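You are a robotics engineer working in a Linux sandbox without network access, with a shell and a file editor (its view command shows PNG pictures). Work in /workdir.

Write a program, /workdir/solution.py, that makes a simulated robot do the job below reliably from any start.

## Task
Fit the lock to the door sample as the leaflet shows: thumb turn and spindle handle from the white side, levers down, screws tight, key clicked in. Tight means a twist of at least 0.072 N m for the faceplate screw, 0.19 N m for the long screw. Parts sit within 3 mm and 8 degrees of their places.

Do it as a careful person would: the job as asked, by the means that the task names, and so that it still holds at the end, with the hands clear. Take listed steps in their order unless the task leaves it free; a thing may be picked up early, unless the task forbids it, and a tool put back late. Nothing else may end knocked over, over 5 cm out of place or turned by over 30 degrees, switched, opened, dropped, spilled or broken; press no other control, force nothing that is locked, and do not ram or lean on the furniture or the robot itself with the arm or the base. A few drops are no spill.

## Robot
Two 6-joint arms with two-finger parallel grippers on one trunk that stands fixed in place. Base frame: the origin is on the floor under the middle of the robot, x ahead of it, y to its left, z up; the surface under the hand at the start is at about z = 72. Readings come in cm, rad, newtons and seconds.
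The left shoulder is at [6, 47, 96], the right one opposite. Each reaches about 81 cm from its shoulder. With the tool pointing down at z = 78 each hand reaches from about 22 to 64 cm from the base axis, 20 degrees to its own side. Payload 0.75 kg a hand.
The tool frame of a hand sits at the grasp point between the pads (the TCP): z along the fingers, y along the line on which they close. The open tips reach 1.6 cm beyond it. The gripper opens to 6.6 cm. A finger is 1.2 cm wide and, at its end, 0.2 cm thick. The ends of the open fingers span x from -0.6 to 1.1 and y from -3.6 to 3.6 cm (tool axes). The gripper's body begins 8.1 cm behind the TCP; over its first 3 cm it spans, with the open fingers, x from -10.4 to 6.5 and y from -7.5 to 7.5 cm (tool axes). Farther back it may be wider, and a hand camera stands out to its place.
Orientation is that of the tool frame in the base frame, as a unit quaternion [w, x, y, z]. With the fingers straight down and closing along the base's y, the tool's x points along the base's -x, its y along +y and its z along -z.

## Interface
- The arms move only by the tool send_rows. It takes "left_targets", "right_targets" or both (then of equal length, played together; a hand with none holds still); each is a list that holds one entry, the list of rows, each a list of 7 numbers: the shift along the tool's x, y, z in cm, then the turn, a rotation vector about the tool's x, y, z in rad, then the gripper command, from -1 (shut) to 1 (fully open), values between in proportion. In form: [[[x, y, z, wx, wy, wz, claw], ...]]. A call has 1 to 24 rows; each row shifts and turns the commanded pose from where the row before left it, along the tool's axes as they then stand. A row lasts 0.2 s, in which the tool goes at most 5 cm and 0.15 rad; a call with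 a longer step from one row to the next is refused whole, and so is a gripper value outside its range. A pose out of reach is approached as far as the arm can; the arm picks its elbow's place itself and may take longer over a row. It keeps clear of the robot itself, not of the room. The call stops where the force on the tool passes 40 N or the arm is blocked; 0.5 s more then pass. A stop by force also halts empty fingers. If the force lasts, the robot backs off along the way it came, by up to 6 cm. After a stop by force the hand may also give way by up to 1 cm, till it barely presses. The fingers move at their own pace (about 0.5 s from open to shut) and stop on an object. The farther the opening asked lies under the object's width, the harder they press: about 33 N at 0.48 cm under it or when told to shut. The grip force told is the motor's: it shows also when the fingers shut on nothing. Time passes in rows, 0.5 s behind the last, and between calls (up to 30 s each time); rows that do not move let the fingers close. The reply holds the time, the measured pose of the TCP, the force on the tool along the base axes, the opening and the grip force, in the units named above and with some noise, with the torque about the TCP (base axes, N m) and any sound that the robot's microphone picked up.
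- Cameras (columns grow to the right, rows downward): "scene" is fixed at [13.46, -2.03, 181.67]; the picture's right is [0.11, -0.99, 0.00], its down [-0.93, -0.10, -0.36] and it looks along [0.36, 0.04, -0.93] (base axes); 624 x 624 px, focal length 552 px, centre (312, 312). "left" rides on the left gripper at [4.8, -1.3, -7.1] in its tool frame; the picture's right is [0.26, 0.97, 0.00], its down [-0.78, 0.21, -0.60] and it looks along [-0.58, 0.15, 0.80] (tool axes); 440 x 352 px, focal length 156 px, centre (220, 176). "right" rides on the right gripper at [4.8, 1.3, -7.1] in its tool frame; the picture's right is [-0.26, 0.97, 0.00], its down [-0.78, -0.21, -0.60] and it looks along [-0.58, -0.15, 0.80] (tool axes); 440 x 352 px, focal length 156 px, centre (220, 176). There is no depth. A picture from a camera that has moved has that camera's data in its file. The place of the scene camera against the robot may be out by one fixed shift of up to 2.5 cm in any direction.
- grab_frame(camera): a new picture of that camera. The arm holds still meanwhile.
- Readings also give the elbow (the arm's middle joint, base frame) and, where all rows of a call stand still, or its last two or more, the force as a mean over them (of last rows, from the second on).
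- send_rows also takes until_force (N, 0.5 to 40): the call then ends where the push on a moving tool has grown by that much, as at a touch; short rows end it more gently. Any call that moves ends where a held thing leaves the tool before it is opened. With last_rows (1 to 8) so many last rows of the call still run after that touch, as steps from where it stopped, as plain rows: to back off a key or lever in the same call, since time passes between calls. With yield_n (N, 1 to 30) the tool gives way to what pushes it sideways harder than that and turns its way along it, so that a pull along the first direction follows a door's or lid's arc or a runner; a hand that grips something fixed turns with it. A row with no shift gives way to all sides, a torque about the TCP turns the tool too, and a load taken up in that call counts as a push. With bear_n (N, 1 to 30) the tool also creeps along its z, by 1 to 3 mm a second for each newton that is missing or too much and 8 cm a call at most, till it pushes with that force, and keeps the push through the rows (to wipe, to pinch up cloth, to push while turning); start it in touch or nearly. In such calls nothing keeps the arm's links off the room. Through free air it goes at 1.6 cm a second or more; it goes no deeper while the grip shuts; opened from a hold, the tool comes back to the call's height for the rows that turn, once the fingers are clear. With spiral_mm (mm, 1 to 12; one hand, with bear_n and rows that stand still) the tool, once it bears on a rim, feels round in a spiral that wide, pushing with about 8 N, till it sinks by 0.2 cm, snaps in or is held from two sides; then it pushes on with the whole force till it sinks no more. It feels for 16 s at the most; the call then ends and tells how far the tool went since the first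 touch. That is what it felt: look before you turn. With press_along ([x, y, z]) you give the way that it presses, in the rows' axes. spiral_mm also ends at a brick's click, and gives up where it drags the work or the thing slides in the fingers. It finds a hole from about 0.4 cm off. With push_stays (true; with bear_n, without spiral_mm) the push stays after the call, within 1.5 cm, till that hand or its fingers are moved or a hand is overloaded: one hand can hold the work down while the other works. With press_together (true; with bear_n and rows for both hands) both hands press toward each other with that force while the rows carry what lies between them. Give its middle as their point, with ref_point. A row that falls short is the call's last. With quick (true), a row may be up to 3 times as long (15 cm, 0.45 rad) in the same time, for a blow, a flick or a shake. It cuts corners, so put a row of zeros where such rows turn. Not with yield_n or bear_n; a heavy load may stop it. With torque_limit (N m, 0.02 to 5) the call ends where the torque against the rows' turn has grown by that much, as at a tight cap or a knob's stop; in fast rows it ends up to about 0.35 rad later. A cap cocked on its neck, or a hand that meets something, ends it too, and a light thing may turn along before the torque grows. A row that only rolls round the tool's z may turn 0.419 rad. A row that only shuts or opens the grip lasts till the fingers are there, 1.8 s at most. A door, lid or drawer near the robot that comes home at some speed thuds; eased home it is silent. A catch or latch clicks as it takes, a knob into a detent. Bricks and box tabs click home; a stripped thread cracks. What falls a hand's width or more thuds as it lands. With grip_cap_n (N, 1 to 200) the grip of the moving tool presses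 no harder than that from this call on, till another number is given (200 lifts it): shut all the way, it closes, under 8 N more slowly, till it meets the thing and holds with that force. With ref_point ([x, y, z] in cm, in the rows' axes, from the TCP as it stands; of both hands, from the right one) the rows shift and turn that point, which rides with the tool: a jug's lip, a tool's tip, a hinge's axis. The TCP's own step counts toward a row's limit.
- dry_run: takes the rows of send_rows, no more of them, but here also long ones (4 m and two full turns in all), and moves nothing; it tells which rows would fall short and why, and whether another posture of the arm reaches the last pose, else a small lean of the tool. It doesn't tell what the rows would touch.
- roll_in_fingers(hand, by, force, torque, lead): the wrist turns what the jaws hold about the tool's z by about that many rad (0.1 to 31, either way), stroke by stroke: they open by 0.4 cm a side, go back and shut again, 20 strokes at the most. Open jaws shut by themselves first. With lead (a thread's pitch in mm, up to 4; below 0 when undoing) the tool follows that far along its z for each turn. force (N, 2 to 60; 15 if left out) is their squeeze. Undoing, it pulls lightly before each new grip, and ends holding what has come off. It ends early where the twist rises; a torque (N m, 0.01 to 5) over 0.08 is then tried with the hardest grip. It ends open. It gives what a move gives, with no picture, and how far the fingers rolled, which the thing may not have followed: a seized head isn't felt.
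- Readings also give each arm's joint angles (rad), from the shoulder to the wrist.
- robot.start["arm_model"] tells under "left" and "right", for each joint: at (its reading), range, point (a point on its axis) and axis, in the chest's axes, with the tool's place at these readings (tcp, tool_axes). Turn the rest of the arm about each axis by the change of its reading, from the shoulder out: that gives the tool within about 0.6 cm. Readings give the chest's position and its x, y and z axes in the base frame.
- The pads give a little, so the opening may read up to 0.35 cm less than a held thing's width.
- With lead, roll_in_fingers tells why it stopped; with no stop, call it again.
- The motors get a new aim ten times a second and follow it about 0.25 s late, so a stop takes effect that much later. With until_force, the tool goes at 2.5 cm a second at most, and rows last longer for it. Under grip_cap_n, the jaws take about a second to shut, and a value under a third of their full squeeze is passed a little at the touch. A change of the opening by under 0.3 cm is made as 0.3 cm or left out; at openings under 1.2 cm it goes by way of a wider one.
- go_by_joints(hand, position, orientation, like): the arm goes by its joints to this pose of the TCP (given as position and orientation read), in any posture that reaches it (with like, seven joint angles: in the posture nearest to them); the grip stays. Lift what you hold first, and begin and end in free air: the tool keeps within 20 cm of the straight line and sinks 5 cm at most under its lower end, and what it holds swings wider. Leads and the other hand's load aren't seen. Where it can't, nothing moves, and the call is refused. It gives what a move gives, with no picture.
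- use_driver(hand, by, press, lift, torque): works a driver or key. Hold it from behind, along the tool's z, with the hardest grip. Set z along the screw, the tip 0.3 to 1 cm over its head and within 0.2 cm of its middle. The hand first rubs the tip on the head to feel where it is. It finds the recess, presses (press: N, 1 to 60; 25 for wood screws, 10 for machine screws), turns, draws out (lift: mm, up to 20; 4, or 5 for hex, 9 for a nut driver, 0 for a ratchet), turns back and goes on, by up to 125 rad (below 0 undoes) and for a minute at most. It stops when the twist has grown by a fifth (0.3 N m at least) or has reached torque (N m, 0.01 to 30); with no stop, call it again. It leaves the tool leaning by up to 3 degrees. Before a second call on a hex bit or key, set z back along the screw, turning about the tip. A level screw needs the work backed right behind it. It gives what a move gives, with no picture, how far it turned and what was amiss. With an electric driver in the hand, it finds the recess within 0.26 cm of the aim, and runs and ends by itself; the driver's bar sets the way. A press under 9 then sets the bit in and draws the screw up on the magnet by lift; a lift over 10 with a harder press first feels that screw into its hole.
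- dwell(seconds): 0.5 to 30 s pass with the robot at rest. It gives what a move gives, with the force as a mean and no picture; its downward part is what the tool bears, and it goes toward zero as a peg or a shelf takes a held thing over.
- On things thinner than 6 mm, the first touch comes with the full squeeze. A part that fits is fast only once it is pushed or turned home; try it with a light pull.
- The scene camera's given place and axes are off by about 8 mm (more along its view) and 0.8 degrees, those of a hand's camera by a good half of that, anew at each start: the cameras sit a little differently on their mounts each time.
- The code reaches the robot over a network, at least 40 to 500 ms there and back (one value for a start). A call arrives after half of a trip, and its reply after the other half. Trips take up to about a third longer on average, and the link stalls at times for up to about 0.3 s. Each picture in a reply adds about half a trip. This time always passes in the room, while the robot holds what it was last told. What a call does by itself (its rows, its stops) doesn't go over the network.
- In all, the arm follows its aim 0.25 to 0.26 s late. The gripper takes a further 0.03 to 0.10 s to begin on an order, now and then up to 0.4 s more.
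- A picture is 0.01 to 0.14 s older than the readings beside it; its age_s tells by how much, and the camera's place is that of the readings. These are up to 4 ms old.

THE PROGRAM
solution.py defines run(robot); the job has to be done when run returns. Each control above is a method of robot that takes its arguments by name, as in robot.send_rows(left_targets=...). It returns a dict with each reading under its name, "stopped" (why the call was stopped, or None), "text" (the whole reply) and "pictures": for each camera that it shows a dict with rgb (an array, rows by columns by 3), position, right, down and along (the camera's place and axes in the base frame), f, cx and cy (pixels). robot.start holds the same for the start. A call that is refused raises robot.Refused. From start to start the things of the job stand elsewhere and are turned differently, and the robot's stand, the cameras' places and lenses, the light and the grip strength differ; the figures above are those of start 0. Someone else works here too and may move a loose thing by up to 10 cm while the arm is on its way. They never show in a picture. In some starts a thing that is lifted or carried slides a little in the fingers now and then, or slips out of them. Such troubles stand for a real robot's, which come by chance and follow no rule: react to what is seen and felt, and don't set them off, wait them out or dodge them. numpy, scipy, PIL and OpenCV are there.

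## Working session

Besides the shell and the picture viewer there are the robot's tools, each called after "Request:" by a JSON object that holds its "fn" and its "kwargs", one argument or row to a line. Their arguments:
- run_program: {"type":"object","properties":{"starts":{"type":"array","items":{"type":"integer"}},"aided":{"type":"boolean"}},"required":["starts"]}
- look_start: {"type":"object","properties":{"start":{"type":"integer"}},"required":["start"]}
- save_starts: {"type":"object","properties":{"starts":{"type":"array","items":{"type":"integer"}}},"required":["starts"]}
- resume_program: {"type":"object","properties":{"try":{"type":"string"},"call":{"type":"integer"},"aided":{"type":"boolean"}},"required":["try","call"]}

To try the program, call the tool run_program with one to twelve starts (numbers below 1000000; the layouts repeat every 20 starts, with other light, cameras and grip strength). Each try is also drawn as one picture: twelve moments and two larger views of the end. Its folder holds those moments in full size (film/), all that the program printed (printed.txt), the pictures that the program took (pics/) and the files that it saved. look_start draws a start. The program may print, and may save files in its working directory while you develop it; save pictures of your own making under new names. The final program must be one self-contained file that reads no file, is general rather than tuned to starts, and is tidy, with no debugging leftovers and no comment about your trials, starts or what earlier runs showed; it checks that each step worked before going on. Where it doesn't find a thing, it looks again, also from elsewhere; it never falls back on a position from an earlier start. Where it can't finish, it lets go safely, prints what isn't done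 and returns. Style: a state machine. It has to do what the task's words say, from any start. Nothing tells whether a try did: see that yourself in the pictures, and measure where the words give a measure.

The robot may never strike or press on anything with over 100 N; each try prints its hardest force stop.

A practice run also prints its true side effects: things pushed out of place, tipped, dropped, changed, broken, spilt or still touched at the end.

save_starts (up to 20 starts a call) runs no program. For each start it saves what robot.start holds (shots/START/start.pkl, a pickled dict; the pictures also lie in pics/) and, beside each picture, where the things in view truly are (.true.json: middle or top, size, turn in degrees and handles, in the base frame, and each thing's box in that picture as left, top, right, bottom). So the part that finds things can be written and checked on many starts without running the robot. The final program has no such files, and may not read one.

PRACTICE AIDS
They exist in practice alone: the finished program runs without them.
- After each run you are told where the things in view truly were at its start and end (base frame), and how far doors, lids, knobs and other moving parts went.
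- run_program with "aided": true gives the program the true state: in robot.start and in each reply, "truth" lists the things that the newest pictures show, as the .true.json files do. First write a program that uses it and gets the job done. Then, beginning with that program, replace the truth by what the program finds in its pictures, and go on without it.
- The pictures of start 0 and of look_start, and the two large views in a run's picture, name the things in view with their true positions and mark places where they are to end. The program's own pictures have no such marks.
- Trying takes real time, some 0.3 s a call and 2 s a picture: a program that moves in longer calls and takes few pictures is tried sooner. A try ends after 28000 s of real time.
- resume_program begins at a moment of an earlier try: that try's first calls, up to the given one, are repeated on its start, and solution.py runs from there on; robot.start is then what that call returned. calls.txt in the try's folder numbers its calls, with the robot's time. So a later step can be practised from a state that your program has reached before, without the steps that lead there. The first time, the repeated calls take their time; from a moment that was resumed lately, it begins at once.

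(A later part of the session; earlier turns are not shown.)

```bash
cd /workdir && ls && wc -l src/* solution.py && awk 'length>120{print FILENAME": "FNR": "length}' src/* && cat mk.py && cat e1.py
```

```text
bot.py
cylP.pkl
dev.py
e0.py
e1.py
e2.py
e3.py
ed.py
fl.py
fs.py
hooks.py
kin.py
lay.py
ld.py
lg.sh
main.py
mdl.py
mk.py
mont.py
o1.txt
o2.txt
old
p.py
pics
runs
sheet.py
shots
solution.py
src
start0
t_a.py
t_b.py
t_c.py
t_d.py
t_e.py
t_f.py
t_h.py
t_k.py
t_k2.py
t_k3.py
t_l.py
t_m.py
t_p.py
t_q.py
t_r.py
t_s.py
t_s2.py
t_v.py
t_w.py
t_x.py
v
zs.py
   111 src/10_geometry.py
   162 src/20_shape.py
   238 src/30_models.py
   246 src/40_vision.py
    99 src/45_search.py
   143 src/50_scene.py
    87 src/55_kinematics.py
   414 src/58_arm.py
   214 src/60_grasps.py
   221 src/70_bench.py
   174 src/75_hands.py
   163 src/78_fitting.py
   281 src/80_steps.py
    83 src/90_machine.py
  2636 solution.py
  5272 total
src/20_shape.py: 38: 122
src/20_shape.py: 117: 124
src/20_shape.py: 137: 131
src/30_models.py: 210: 122
src/30_models.py: 217: 121
src/40_vision.py: 26: 124
src/40_vision.py: 81: 121
src/45_search.py: 51: 121
src/45_search.py: 74: 122
src/45_search.py: 79: 121
src/50_scene.py: 134: 124
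src/55_kinematics.py: 53: 121
src/58_arm.py: 266: 121
src/60_grasps.py: 209: 121
src/70_bench.py: 65: 123
src/70_bench.py: 81: 124
src/70_bench.py: 147: 127
src/70_bench.py: 160: 122
src/70_bench.py: 199: 125
src/70_bench.py: 218: 124
src/75_hands.py: 167: 126
src/78_fitting.py: 83: 125
src/80_steps.py: 34: 123
import sys,glob,base64,pickle,re
# mk.py [exp.py] [runs/NNN/ck_name.pkl ...]  -> solution.py ; no args -> final build
src=''.join(open(f).read() for f in sorted(glob.glob('/workdir/src/*.py')))
if len(sys.argv)>1:
    res={}
    for p in sys.argv[2:]:
        if '/' not in p: r,s,n=p.split(':'); p='runs/%03d_start%s/ck_%s.pkl'%(int(r),s,n)
        run,name=re.match(r'(.*)/ck_(.*)\.pkl',p).groups()
        l=[l for l in open(run+'/full.txt') if l.startswith('== '+name+' ')][-1]; print(run,l.strip())
        res[float(re.search(r't=([\d.]+)',l).group(1))]=base64.b64encode(open(p,'rb').read()).decode()
    src+=open('/workdir/hooks.py').read()+'\n\n'+open('/workdir/e0.py').read()+open(sys.argv[1]).read()+'\nRESUME='+repr(res)+'\n'
compile(src,'solution.py','exec'); open('/workdir/solution.py','w').write(src)
def develop(job): pass
```

```bash
cd /workdir && diff -r old/src_093 src; df -h /workdir | tail -1; free -g; nproc
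```

```text
diff -r old/src_093/50_scene.py src/50_scene.py
140c140
<         seen = fit.support >= thing.shape.LEAST - 0.08 * unmoved and fit.extent >= 7
---
>         seen = fit.support >= thing.shape.LEAST - 0.08 * unmoved and fit.extent >= 5
diff -r old/src_093/75_hands.py src/75_hands.py
43c43
<         arm.relax()
---
>         arm.rest()
diff -r old/src_093/78_fitting.py src/78_fitting.py
125c125,126
<         """Takes the push off, hand by hand. The joints are led nowhere, lest they pull the part out again."""
---
>         """Takes the push off. The joints are led nowhere, and a backing hand goes on leaning on the door,
>         lest the hands pull the part out again."""
132d132
<             arm.other.rest()
diff -r old/src_093/80_steps.py src/80_steps.py
9a10
> SPINDLE_SEAT = pose((SPINDLE_X, PLATE_FACE, HOLE_HEIGHT))
186c187,188
<             self.withdraw(arm.other)
---
>         if back is self.spindle and self.scene.snapped:
>             back.reset(self.door, SPINDLE_SEAT, doubt([0.04, 0.15, 0.04], 1.5))
189a192,193
>         if arm.other.backing is not None:
>             self.withdraw(arm.other)
201c205
<         course = Course(self.spindle, self.door, [pose((SPINDLE_X, PLATE_FACE, HOLE_HEIGHT))], -Y, -SPINDLE * Y, SPINDLE)
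---
>         course = Course(self.spindle, self.door, [SPINDLE_SEAT], -Y, -SPINDLE * Y, SPINDLE)
/dev/vda        252G  7.7G   74G  10% /
               total        used        free      shared  buff/cache   available
Mem:               3           0           2           0           1           3
Swap:              0           0           0
2
```

```bash
cd /workdir && cat src/10_geometry.py src/20_shape.py src/30_models.py
```

```text
"""Fits a mortise lock to a door sample with two arms.

The hand cameras fit edge models of the things, from which one Kalman filter learns both where the
things are and how far the arms' readings are off. A state machine, at the end of the file, goes
through the steps of the leaflet; each step checks its result, and trouble leads to a new attempt.
"""
import re
from contextlib import contextmanager, suppress
from enum import Enum
from functools import cached_property

import cv2
import numpy as np
from scipy.sparse.csgraph import dijkstra
from scipy.spatial.distance import cdist
from scipy.spatial.transform import Rotation
from scipy.special import erfcx

# ----------------------------------------------------------------------------
# Geometry. Lengths are in cm, poses are 4 x 4 matrices.
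# ----------------------------------------------------------------------------

X, Y, Z = np.eye(3)
DEG = np.pi / 180
BENCH, BENCH_EDGE = 72.0, 31.0      # the z of its top, and the x at which it begins
RANDOM = np.random.default_rng(0)


def unit(v):
    v = np.asarray(v, float)
    return v / np.maximum(np.linalg.norm(v, axis=-1, keepdims=True), 1e-9)


def turn(vector):
    """The rotation matrix of a rotation vector."""
    return cv2.Rodrigues(np.array(vector, float))[0]


def turn_vector(matrix):
    return Rotation.from_matrix(matrix).as_rotvec()


def flat(v):
    return np.multiply(v, [1, 1, 0])


def pose(position=(0, 0, 0), rotation=None):
    result = np.eye(4)
    result[:3, 3] = position
    if rotation is not None:
        result[:3, :3] = rotation
    return result


def inverse(p):
    return pose(-p[:3, :3].T @ p[:3, 3], p[:3, :3].T)


def place(p, points):
    """Points carried by a pose, or by each of an array of poses."""
    shift = p[:3, 3] if p.ndim == 2 else p[..., None, :3, 3]
    return np.asarray(points, float) @ np.swapaxes(p[..., :3, :3], -1, -2) + shift


def axes(z, x):
    """The rotation whose z is along z and whose x is as near to x as that allows."""
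    z = unit(z)
    x = unit(np.asarray(x, float) - z * np.dot(x, z))
    return np.column_stack([x, np.cross(z, x), z])


def nudged(p, step):
    """The pose shifted by step[:3] and turned about its own origin by step[3:]."""
    return pose(p[:3, 3] + step[:3], turn(step[3:]) @ p[:3, :3])


def shifted(p, shift):
    return pose(p[:3, 3] + shift, p[:3, :3])


def difference(a, b):
    """The step that takes pose b to pose a."""
    return np.r_[a[:3, 3] - b[:3, 3], turn_vector(a[:3, :3] @ b[:3, :3].T)]


def between(a, b, share):
    return nudged(a, share * difference(b, a))


def heading(p):
    return np.arctan2(p[1, 0], p[0, 0])


def cross_matrix(v):
    return np.array([[0, -v[2], v[1]], [v[2], 0, -v[0]], [-v[1], v[0], 0]])


def carry(lever):
    """Maps a step at one point of a body to the step at the point `lever` away."""
    result = np.eye(6)
    result[:3, 3:] = -cross_matrix(lever)
    return result


def doubt(shift, angle, rotation=None, lever=(0, 0, 0)):
    """Covariance of a step: cm and degrees along given axes, at `lever` from the pivot."""
    basis = np.diag(np.r_[np.ones(3) * shift, np.ones(3) * angle * DEG] + 1e-5)
    if rotation is not None:
        basis = np.kron(np.eye(2), rotation) @ basis
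    basis = carry(lever) @ basis
    return basis @ basis.T


# ----------------------------------------------------------------------------
# Shapes: the edges that a camera sees of a thing, and the solids that hide them.
# ----------------------------------------------------------------------------

# What changes across an edge, from inside to outside, in (light, red - blue, red - green).
ANY, DARK, GREY, WARM, RED, BRIGHT = range(6)
CUES = np.array([[0, 0, 0], [1, 0, 0], [0, 1, 0], [0, -1, 0], [0, 0, -1], [-1, 0, 0]], np.float32)
COLOURS = ["wood", "grey", "yellow", "red", "green"]


class Shape:
    STEP = 0.2
    LEAST = 0.5     # the share of its edges that a picture must show

    def __init__(self):
        self.marks = np.zeros((0, 18))   # point, tangent, two face normals, outward, cue, weight, length
        self.rods = np.zeros((0, 17))    # centre, tangent, two face normals, radius, taper, cue, weight, length
        self.spots = np.zeros((0, 4))    # point, colour
        self.solids = []                 # (pose, half sizes, is it round about its z)

    def mark(self, points, tangents, faces, outward, cue, weight, length):
        rows = np.zeros((len(points), 18))
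        for i, part in enumerate((points, tangents, faces[0], faces[1], outward)):
            rows[:, 3 * i:3 * i + 3] = part
        rows[:, 15:] = cue, weight, length
        self.marks = np.vstack([self.marks, rows])

    def spaced(self, a, b):
        a, b = np.array(a, float), np.array(b, float)
        length = np.linalg.norm(b - a)
        count = max(2, int(length / self.STEP + 0.3))
        return a + (np.arange(count)[:, None] + 0.5) / count * (b - a), unit(b - a), length / count

    def tint(self, colour, a, b, count):
        """A row of spots by whose colour the shape is found."""
        self.spots = np.vstack([self.spots, np.linspace([*a, COLOURS.index(colour)], [*b, COLOURS.index(colour)], count)])

    def edge(self, a, b, face, other, cue=ANY, weight=1.0):
        """A straight edge between two faces."""
        points, tangent, length = self.spaced(a, b)
        self.mark(points, tangent, (face, other), unit(np.add(face, other)), cue, weight, length)

    def border(self, a, b, face, outward, cue=ANY, weight=1.0):
        """A straight border of a patch or hole that lies in a face."""
        points, tangent, length = self.spaced(a, b)
        self.mark(points, tangent, (face, face), outward, cue, weight, length)

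    def outline(self, corners, face, cue=ANY, weight=1.0, closed=True):
        corners = np.array(corners, float)
        for a, b in list(zip(corners, np.roll(corners, -1, 0)))[:None if closed else -1]:
            outward = unit(np.cross(b - a, face))
            self.border(a, b, face, outward * np.sign(outward @ (a - corners.mean(0))), cue, weight)

    def ring(self, centre, face, radius, cue=DARK, weight=1.0, rim=False, arc=np.pi):
        """A round hole in a face or, with rim, the rim of a round end; arc counts from x."""
        frame = axes(face, X if abs(face[0]) < 0.9 else Y)
        count = max(12, int(2 * arc * radius / self.STEP * 1.5))
        angles = ((np.arange(count) + 0.5) / count * 2 - 1) * arc
        outward = np.outer(np.cos(angles), frame[:, 0]) + np.outer(np.sin(angles), frame[:, 1])
        self.mark(np.add(centre, radius * outward), np.cross(face, outward),
                  (face, outward if rim else face), unit(outward + face) if rim else outward,
                  cue, weight, 2 * arc * radius / count)

    def box(self, low, high):
        low, high = np.minimum(low, high), np.maximum(low, high)
        self.solids.append((pose((low + high) / 2), (high - low) / 2, False))

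    def block(self, low, high, cue=ANY, weight=1.0, without=(), rounding=0.0):
        """A box with its edges, but for those of the faces whose normals are in `without`."""
        low, high = np.minimum(low, high), np.maximum(low, high)
        self.box(low + 0.3 * rounding, high - 0.3 * rounding)
        low, high = low + rounding, high - rounding
        for along in range(3):
            i, j = (along + 1) % 3, (along + 2) % 3
            for si, sj in ((-1, -1), (-1, 1), (1, -1), (1, 1)):
                faces = si * np.eye(3)[i], sj * np.eye(3)[j]
                if any(face @ normal > 0.5 for face in faces for normal in without):
                    continue
                a = np.where(faces[0] + faces[1] > 0, high, low)
                b = np.where(np.eye(3)[along] > 0, high, a)
                if rounding:
                    self.rod(a, b, rounding, cue, weight, faces)
                else:
                    self.edge(a, b, *faces, cue, weight)

    def rod(self, a, b, radius, cue=ANY, weight=1.0, faces=None, taper=0.0):
        """A round bar or cone, or a rounded edge between two faces; its outline depends on the view."""
        points, tangent, length = self.spaced(a, b)
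        rows = np.zeros((len(points), 17))
        rows[:, :3], rows[:, 3:6], rows[:, 13:] = points, tangent, (taper, cue, weight, length)
        rows[:, 12] = radius + taper * (points - a) @ tangent
        rows[:, 6:12] = np.ravel(faces) if faces else 0
        self.rods = np.vstack([self.rods, rows])
        if not faces:
            frame = axes(tangent, X if abs(tangent[0]) < 0.9 else Y)
            half = np.array([radius, radius, length * len(points) / 2])
            self.solids.append((pose(points.mean(0), frame), half, True))

    def joined(self, other, where):
        """This shape together with another that sits at a pose in it."""
        result, marks, rods = Shape(), other.marks.copy(), other.rods.copy()
        for rows, vectors in ((marks, 5), (rods, 4)):
            for i in range(vectors):
                rows[:, 3 * i:3 * i + 3] = rows[:, 3 * i:3 * i + 3] @ where[:3, :3].T
            rows[:, :3] += where[:3, 3]
        result.marks, result.rods = np.vstack([self.marks, marks]), np.vstack([self.rods, rods])
        result.solids, result.spots = self.solids + other.solids_at(where), self.spots
        return result

    def solids_at(self, where):
        return [(where @ frame, half, is_round) for frame, half, is_round in self.solids]

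    def balls(self, where):
        """Small balls (x, y, z, radius) along the edges."""
        rows = np.vstack([np.column_stack([self.marks[:, :3], np.full(len(self.marks), 0.1)]), self.rods[:, [0, 1, 2, 12]]])
        rows = rows[np.argsort(-np.linalg.norm(rows[:, :3] - rows[:, :3].mean(0), axis=1))]
        rows = rows[np.unique(np.round(rows[:, :3] / 2.2), axis=0, return_index=True)[1]]
        return np.column_stack([place(where, rows[:, :3]), rows[:, 3]])

    def edges_from(self, eye):
        """Rows of point, tangent, outward, cue, weight, length; and which of them face the eye."""
        m, r = self.marks, self.rods
        view = unit(eye - m[:, :3])
        one, two = (view * m[:, 6:9]).sum(1), (view * m[:, 9:12]).sum(1)
        level = (m[:, 6:9] == m[:, 9:12]).all(1)
        crease = ~level & (np.minimum(one, two) > 0.05)
        rows = [np.column_stack([m[:, :6], m[:, 12:15], np.where(crease, ANY, m[:, 15]),
                                 m[:, 16] * np.where(crease, 0.4, 1.0), m[:, 17]])]
        facing = [np.maximum(one, two) > np.where(level, 0.2, 0.03)]
        across = eye - r[:, :3]
        across -= r[:, 3:6] * (across * r[:, 3:6]).sum(1, keepdims=True)
        lean = np.minimum(r[:, 12:13] / (np.linalg.norm(across, axis=1, keepdims=True) + 1e-9), 1.0)
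        for side in (-1, 1):
            outward = lean * unit(across) + side * np.sqrt(1 - lean ** 2) * np.cross(r[:, 3:6], unit(across))
            rows.append(np.column_stack([r[:, :3] + r[:, 12:13] * outward, r[:, 3:6] + r[:, 13:14] * outward, outward, r[:, 14:]]))
            within = np.minimum((outward * r[:, 6:9]).sum(1), (outward * r[:, 9:12]).sum(1)) >= 0
            facing.append(within & (lean[:, 0] < 0.8))
        return np.vstack(rows), np.concatenate(facing)


def hidden(eye, points, solids, inset=0.02):
    """Which of the points lie behind one of the solids."""
    result = np.zeros(len(points), bool)
    for frame, half, is_round in solids:
        half = half[:, None] - inset
        start = frame[:3, :3].T @ (eye - frame[:3, 3])[:, None]
        ray = frame[:3, :3].T @ (points - eye).T + 1e-12
        middle, length = -start / ray, half / np.abs(ray)
        enter, leave = (middle - length).max(0), (middle + length).min(0)
        if is_round:
            a, b = (ray[:2] ** 2).sum(0), (ray[:2] * start[:2]).sum(0)
            root = np.sqrt(np.maximum(b * b - a * ((start[:2] ** 2).sum() - half[0] ** 2), 0))
            enter, leave = np.maximum(enter, (-b - root) / a), np.minimum(leave, (root - b) / a)
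        result |= np.maximum(enter, 0) < np.minimum(leave, 1)
    return result


def in_front(eye, points, solids, margin):
    """Those of the solids that come within a margin of hiding one of the points."""
    return [solid for solid in solids if hidden(eye, points, [solid], -margin).any()]


# ----------------------------------------------------------------------------
# The things of the job.
# ----------------------------------------------------------------------------

DOOR_TOP, PLATE_FACE, HOLE_HEIGHT, PROUD = 18.5, 2.92, 13.5, 0.9
PILOT_X, LONG_SCREW_X, SPINDLE_X, CYLINDER_X = 10.1, -5.2, 3.5, -3.5
NECK, BEND, LEVER, TUBE, SPINDLE = 4.65, 1.38, 10.85, 0.95, 7.6
SCREWS = [("near screw", 2.4, (0, 4, 1.45)), ("far screw", 2.4, (0, 0, 1.45)), ("long screw", 5.8, (0, -4, 1.75))]
FINGERTIP = np.array([0.35, 0, 1.1])


def door_shape(lock_in=False, from_left=False):
    """Origin under the middle of the base; y to the white side, x to the spindle's end."""
    s, floor = Shape(), DOOR_TOP - 0.3
    s.LEAST = 0.58
    colour, y = ("grey", 2) if from_left else ("green", -2)
    s.block((-14.5, -8.5, 0), (14.5, 8.5, 1.9), DARK, 0.5, without=[-Z])
    s.block((-13.52, -1.97, 1.9), (13.52, 1.97, floor), without=[Z])
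    if not lock_in:
        s.outline([(-11.62, -1.2, DOOR_TOP), (11.62, -1.2, DOOR_TOP),
                   (11.62, 1.2, DOOR_TOP), (-11.62, 1.2, DOOR_TOP)], Z, ANY, 0.5)
        s.outline([(-7.66, -0.8, floor), (7.66, -0.8, floor), (7.66, 0.8, floor), (-7.66, 0.8, floor)], Z, DARK)
    for side in (-1, 1):
        face = side * PLATE_FACE
        s.tint("grey", (-13, side * 7, 1.5), (13, side * 7, 1.5), 6)
        s.tint(colour, (-12.5, y, 7 + 3 * side), (12.5, y, 7 + 3 * side), 8)
        s.edge((-13.52, side * 1.97, DOOR_TOP), (13.52, side * 1.97, DOOR_TOP), Z, side * Y)
        s.edge((side * 13.52, -1.97, DOOR_TOP), (side * 13.52, 1.97, DOOR_TOP), Z, side * X)
        s.box((-13.52, side * 1.2, floor), (13.52, side * 1.97, DOOR_TOP))
        s.box((side * 11.62, -1.97, floor), (side * 13.52, 1.97, DOOR_TOP))
        s.box((-8.5, side * 1.97, 11.5), (7.5, face, 15.5))
        s.outline([(-8.5, face, 11.5), (7.5, face, 11.5), (7.5, face, 15.5), (-8.5, face, 15.5)], side * Y)
        s.ring((SPINDLE_X, face, HOLE_HEIGHT), side * Y, 0.7, DARK, 2)
        s.ring((CYLINDER_X, face, HOLE_HEIGHT), side * Y, 0.93, DARK, 2, arc=2.4)
        s.outline([(-4.2, face, 12.91), (-6.08, face, 12.91), (-6.08, face, 14.09), (-4.2, face, 14.09)],
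                  side * Y, DARK, 2, closed=False)
        if not lock_in:
            s.ring((side * PILOT_X, 0, floor), Z, 0.25, DARK, 2)
    return s


def lock_shape():
    """Origin in the middle of the faceplate's top; x to the latch."""
    s = Shape()
    s.tint("grey", (-11, 0, 0), (-3.5, 0, 0), 5)
    s.tint("grey", (8.5, 0, 0), (11, 0, 0), 3)
    s.tint("yellow", (-1.4, 0, 0.8), (0.7, 0, 0.8), 3)
    s.tint("yellow", (4.8, 0, 0.5), (6.2, 0, 0.5), 2)
    s.box((-11.5, -1.11, -0.3), (11.5, 1.11, 0))
    s.outline([(-11.5, -1.11, 0), (11.5, -1.11, 0), (11.5, 1.11, 0), (-11.5, 1.11, 0)], Z)
    s.ring((LONG_SCREW_X, 0, 0), Z, 0.25, DARK, 2)
    s.block((-2.12, -0.41, 0), (1.37, 0.41, 1.96), WARM, 2)
    slope = unit(Z - 1.2 * Y)
    s.edge((4.2, 0.45, 1.17), (6.8, 0.45, 1.17), Y, slope, WARM)
    s.border((4.2, -0.49, 0), (6.8, -0.49, 0), slope, -Y, WARM)
    s.border((4.2, 0.45, 0), (6.8, 0.45, 0), Y, -Z, WARM)
    s.box((4.2, -0.05, 0), (6.8, 0.45, 0.5))
    s.box((4.2, 0.35, 0), (6.8, 0.45, 1))
    for side, x in ((-1, 4.2), (1, 6.8)):
        s.ring((side * PILOT_X, 0, 0), Z, 0.285, DARK, 3)
        s.edge((x, -0.49, 0), (x, 0.45, 1.17), slope, side * X, WARM)
        s.edge((x, 0.45, 0), (x, 0.45, 1.17), Y, side * X, WARM)
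    s.block((-7.5, -0.65, -7.4), (7.5, 0.65, -0.3), without=[Z])
    return s


def cylinder_shape():
    """Origin on the barrel's axis beside the screw hole; y to the thumb turn, x away from the tail."""
    s = Shape()
    s.STEP, s.LEAST = 0.12, 0.38
    s.tint("yellow", (0, -2.3, 0.2), (0, 2.3, 0.2), 4)
    s.tint("yellow", (-1.7, -2.3, 0.2), (-1.7, 2.3, 0.2), 4)
    s.tint("grey", (-0.8, 4.8, 0.2), (0.8, 4.8, 0.2), 3)
    s.rod((0, -2.99, 0), (0, 3.12, 0), 0.8, WARM)
    s.ring((0, -2.99, 0), -Y, 0.8, WARM, rim=True, arc=2.5)
    s.block((-2.48, -2.7, -0.465), (-0.6, 2.98, 0.465), WARM, without=[X, -Y])
    s.block((-2.43, -2.99, -0.44), (-0.65, -2.7, 0.44), WARM, without=[X, Y])
    s.ring((-1.725, 0, 0.465), Z, 0.375, DARK, 2)
    s.outline([(-0.48, -3, -0.15), (0.48, -3, -0.15), (0.48, -3, 0.15), (-0.48, -3, 0.15)], -Y, DARK, 2)
    s.border((-0.69, -2.7, 0.47), (-0.69, 3.0, 0.47), unit(Z - 0.5 * X), X, ANY, 0.7)
    s.rod((0, 3.12, 0), (0, 3.74, 0), 1.25, GREY, 0.5)
    s.ring((0, 3.12, 0), -Y, 1.25, GREY, 0.5, rim=True)
    s.ring((0, 3.74, 0), Y, 1.25, GREY, 0.5, rim=True)
    s.block((-1.47, 3.77, -0.49), (1.47, 5.93, 0.49), GREY, 0.4, [-Y], rounding=0.2)
    return s


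def key_shape():
    """Origin at the shoulder; y along the blade, z across its flat."""
    s = Shape()
    s.STEP = 0.1
    s.tint("red", (-0.5, -1.6, 0), (0.5, -1.6, 0), 3)
    s.tint("grey", (0, 0.6, 0), (0, 2.1, 0), 3)
    s.block((-1.25, -2.9, -0.37), (1.25, -0.27, 0.37), RED, rounding=0.2)
    s.box((-0.44, -0.27, -0.11), (0.44, 2.6, 0.11))
    for z in (-0.11, 0.11):
        s.outline([(-0.44, 0.1, z), (-0.44, 2.6, z), (0.44, 2.6, z), (0.44, 0.1, z)], np.sign(z) * Z, GREY, 1.5, False)
    return s


def driver_shape():
    """Origin at the bit's tip; z up the body, x away from the end of the bar that stands out."""
    s = Shape()
    s.tint("yellow", (0, 0, 12), (0, 0, 21.5), 3)
    s.tint("red", (-2.7, 0, 10.2), (-2, 0, 10.2), 2)
    s.block((-2.1, -2.1, 11.15), (2.1, 2.1, 22), WARM, 0.5, rounding=0.7)
    s.rod((0, 0, 9.4), (0, 0, 11.15), 1.4, DARK)
    s.rod((0, 0, 8.6), (0, 0, 9.4), 0.63, DARK, taper=0.96)
    s.ring((0, 0, 9.4), -Z, 1.4, DARK, 0.5, rim=True)
    s.ring((0, 0, 8.6), -Z, 0.63, DARK, rim=True)
    s.rod((0, 0, 0.8), (0, 0, 8.6), 0.32)
    s.rod((0, 0, 0), (0, 0, 0.8), 0.08, ANY, 3, taper=0.275)
    s.ring((0, 0, 0), -Z, 0.08, ANY, 3, rim=True)
    for y in (-2.11, 2.11):
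        s.outline([(-1.3, y, 12.6), (1.3, y, 12.6), (1.3, y, 19), (-1.3, y, 19)], np.sign(y) * Y, DARK, 0.5)
    s.block((-3.0, -0.39, 9.78), (-1.35, 0.39, 10.64), RED, 0.5, without=[X])
    return s


def screw_shape(length):
    """Origin on top of the head; z up."""
    s = Shape()
    s.STEP, s.LEAST, s.length = 0.1, 0.45, length
    s.tint("grey", (0, 0, -0.2), (0, 0, 0.3 - length), 5)
    s.ring((0, 0, 0), Z, 0.415, ANY, 3)
    s.rod((0, 0, -0.35), (0, 0, 0), 0.415)
    s.rod((0, 0, 0.05 - length), (0, 0, -0.35), 0.225, ANY, 2)
    s.ring((0, 0, -length), -Z, 0.21, ANY, 1, rim=True)
    return s


def handle_shape(spindle):
    """Origin at the neck's free end; y along the neck to the bend, the lever along -z."""
    s = Shape()
    s.LEAST = 0.45
    path = [(0, NECK + BEND * (np.sin(a) - 1), BEND * (np.cos(a) - 1)) for a in np.linspace(0, np.pi / 2, 4)]
    for a, b in zip([(0, 0, 0), *path], [*path, (0, NECK, -LEVER)]):
        s.rod(a, b, TUBE)
    s.tint("grey", (0, 0.6, 0), (0, 3.2, 0), 4)
    s.tint("grey", (0, NECK, -1.4), (0, NECK, 0.6 - LEVER), 6)
    s.ring((0, 0, 0), -Y, TUBE, ANY, 2, rim=True)
    s.ring((0, NECK, -LEVER), -Z, TUBE, ANY, 2, rim=True)
    if spindle:
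        s.tint("grey", (0, 0.5 - SPINDLE, 0), (0, -1, 0), 6)
        for z in (-0.9, 0.9):
            s.tint("wood", (0, 1 - SPINDLE, z), (0, -1.5, z), 5)
        s.block((-0.35, -SPINDLE, -0.35), (0.35, 0, 0.35), without=[Y])
    return s


def block_shape(low, high, weight=0.3):
    s = Shape()
    s.block(low, high, ANY, weight, without=[-Z])
    return s


def stand_shape(screws=()):
    """Origin in the middle of its top; with the screws that are given."""
    s = block_shape((-2, -6, -4.5), (2, 6, 0))
    s.tint("wood", (0, -6, 1.2), (0, 6, 1.2), 4)
    for screw in screws:
        head = (*screw.local[:2, 3], 1.2)
        s.tint("grey", head, head, 1)
        s = s.joined(screw.shape, screw.local)
    return s


def tool_block_shape():
    s = block_shape((-3.5, -5.25, 0), (3.5, 5.25, 7))
    s.ring((0, 0, 7), Z, 0.52, DARK, 3)
    return s


def leaflet_shape():
    """Origin under the middle of its foot; the board leans back along x."""
    s = Shape()
    s.STEP, s.LEAST = 0.8, 0.65
    low, high = np.array([-9.65, 0, 0.2]), np.array([5.3, 0, 26.5])
    face = unit(np.cross(high - low, Y))
    for level in (low + 0.06 * (high - low), (low + high) / 2):
        s.tint("grey", level - 20 * Y, level + 20 * Y, 15)
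    s.outline([low - 21 * Y, low + 21 * Y, high + 21 * Y, high - 21 * Y], face, BRIGHT)
    s.solids.append((pose((low + high) / 2 - face, axes(face, Y)), np.array([21, 15.1, 1]), False))
    return s


def rest_shape(plate, pedestal):
    """A plate on the bench with a pedestal 2 cm high; each is given by two corners."""
    s = block_shape((*plate[0], 0), (*plate[1], 0.5))
    s.box((*pedestal[0], 0.5), (*pedestal[1], 2))
    return s


def finger_shape(opening):
    """The edges of the fingers that their own camera sees, in the tool's frame."""
    s = Shape()
    s.STEP = 0.1
    for side in (-1, 1):
        def inner(x, z):
            return np.array([x, side * (opening / 2 + 0.105 * (1.6 - z)), z])

        face = unit([0, -side, -0.105])
        s.border(inner(-0.1, 1.62), inner(0.81, 1.62), face, Z, DARK, 2)
        s.border(inner(-0.1, 1.62), inner(-2.56, -5), face, -X, DARK)
        s.border(inner(1.07, -4.27), inner(1.97, -5.22), face, -X, DARK)
        s.border(inner(0.8, -5.51), inner(1.7, -5.51), face, Z, DARK)
        s.border(inner(0.92, -3.5), inner(1.07, -4.27), face, -X, DARK)
        s.border((0.81, side * (opening / 2 + 0.39), 1.62), (1.59, side * (opening / 2 + 1.91), -2.08), X, side * Y, DARK)
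        for x in (-1.2, 0.02, 1.23):
            s.ring(inner(x, -6.14), face, 0.1, DARK, 0.5)
    return s


def finger_hull(opening, side):
    corners = np.array([(0.8, 0, 1.6), (-0.2, 0, 1.6), (0.8, 0.35, 1.6), (2.9, 0.7, -5), (2.9, 2.3, -5), (-2.6, 0.7, -5),
                        (2.5, 0.7, -6.5), (2.5, 2.3, -6.5), (-3, 0.7, -6.9), (-3, 2.3, -6.9)])
    return (corners + Y * opening / 2) * [1, side, 1]


def hand_balls():
    """Balls that fill out the shut gripper: centres, their shifts for each cm of opening, and radii."""
    finger = [((0.15, 0.6), 0.27, 1.35, 0.32), ((-0.1, 0.62), 0.55, 0.45, 0.47), ((-0.35, 0.7), 0.85, -0.7, 0.62),
              ((-0.75, 0.85), 1.2, -2.2, 0.82), ((-1.3, 0, 1.3), 1.4, -4, 0.95), ((-1.7, 1.5), 1.7, -6.2, 1.4)]
    fingers = [(x, side * y, z, r, side / 2) for xs, y, z, r in finger for x in xs for side in (-1, 1)]
    body = [(x, y, -9.7, 1.9, 0) for x in (-2.2, 0, 2.2) for y in (-6, -3, 0, 3, 6)]
    body += [(5, y, -8.3, 1.8, 0) for y in (-1.2, 1.2)] + [(-8.2, y, -10.3, 2.6, 0) for y in (-1.2, 1.2)]
    balls = np.array(fingers + body + [(-4, 0, -13, 2.5, 0), (0, 0, -14, 3.5, 0), (0, 0, -19, 4, 0)])
    return balls[:, :3], np.outer(balls[:, 4], Y), balls[:, 3]


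HAND_CENTRES, HAND_SHIFTS, HAND_RADII = hand_balls()


def hands(tools, openings):
    """The centres of the gripper's balls at tool poses and openings."""
    return place(tools, HAND_CENTRES + np.multiply.outer(openings, HAND_SHIFTS))
```

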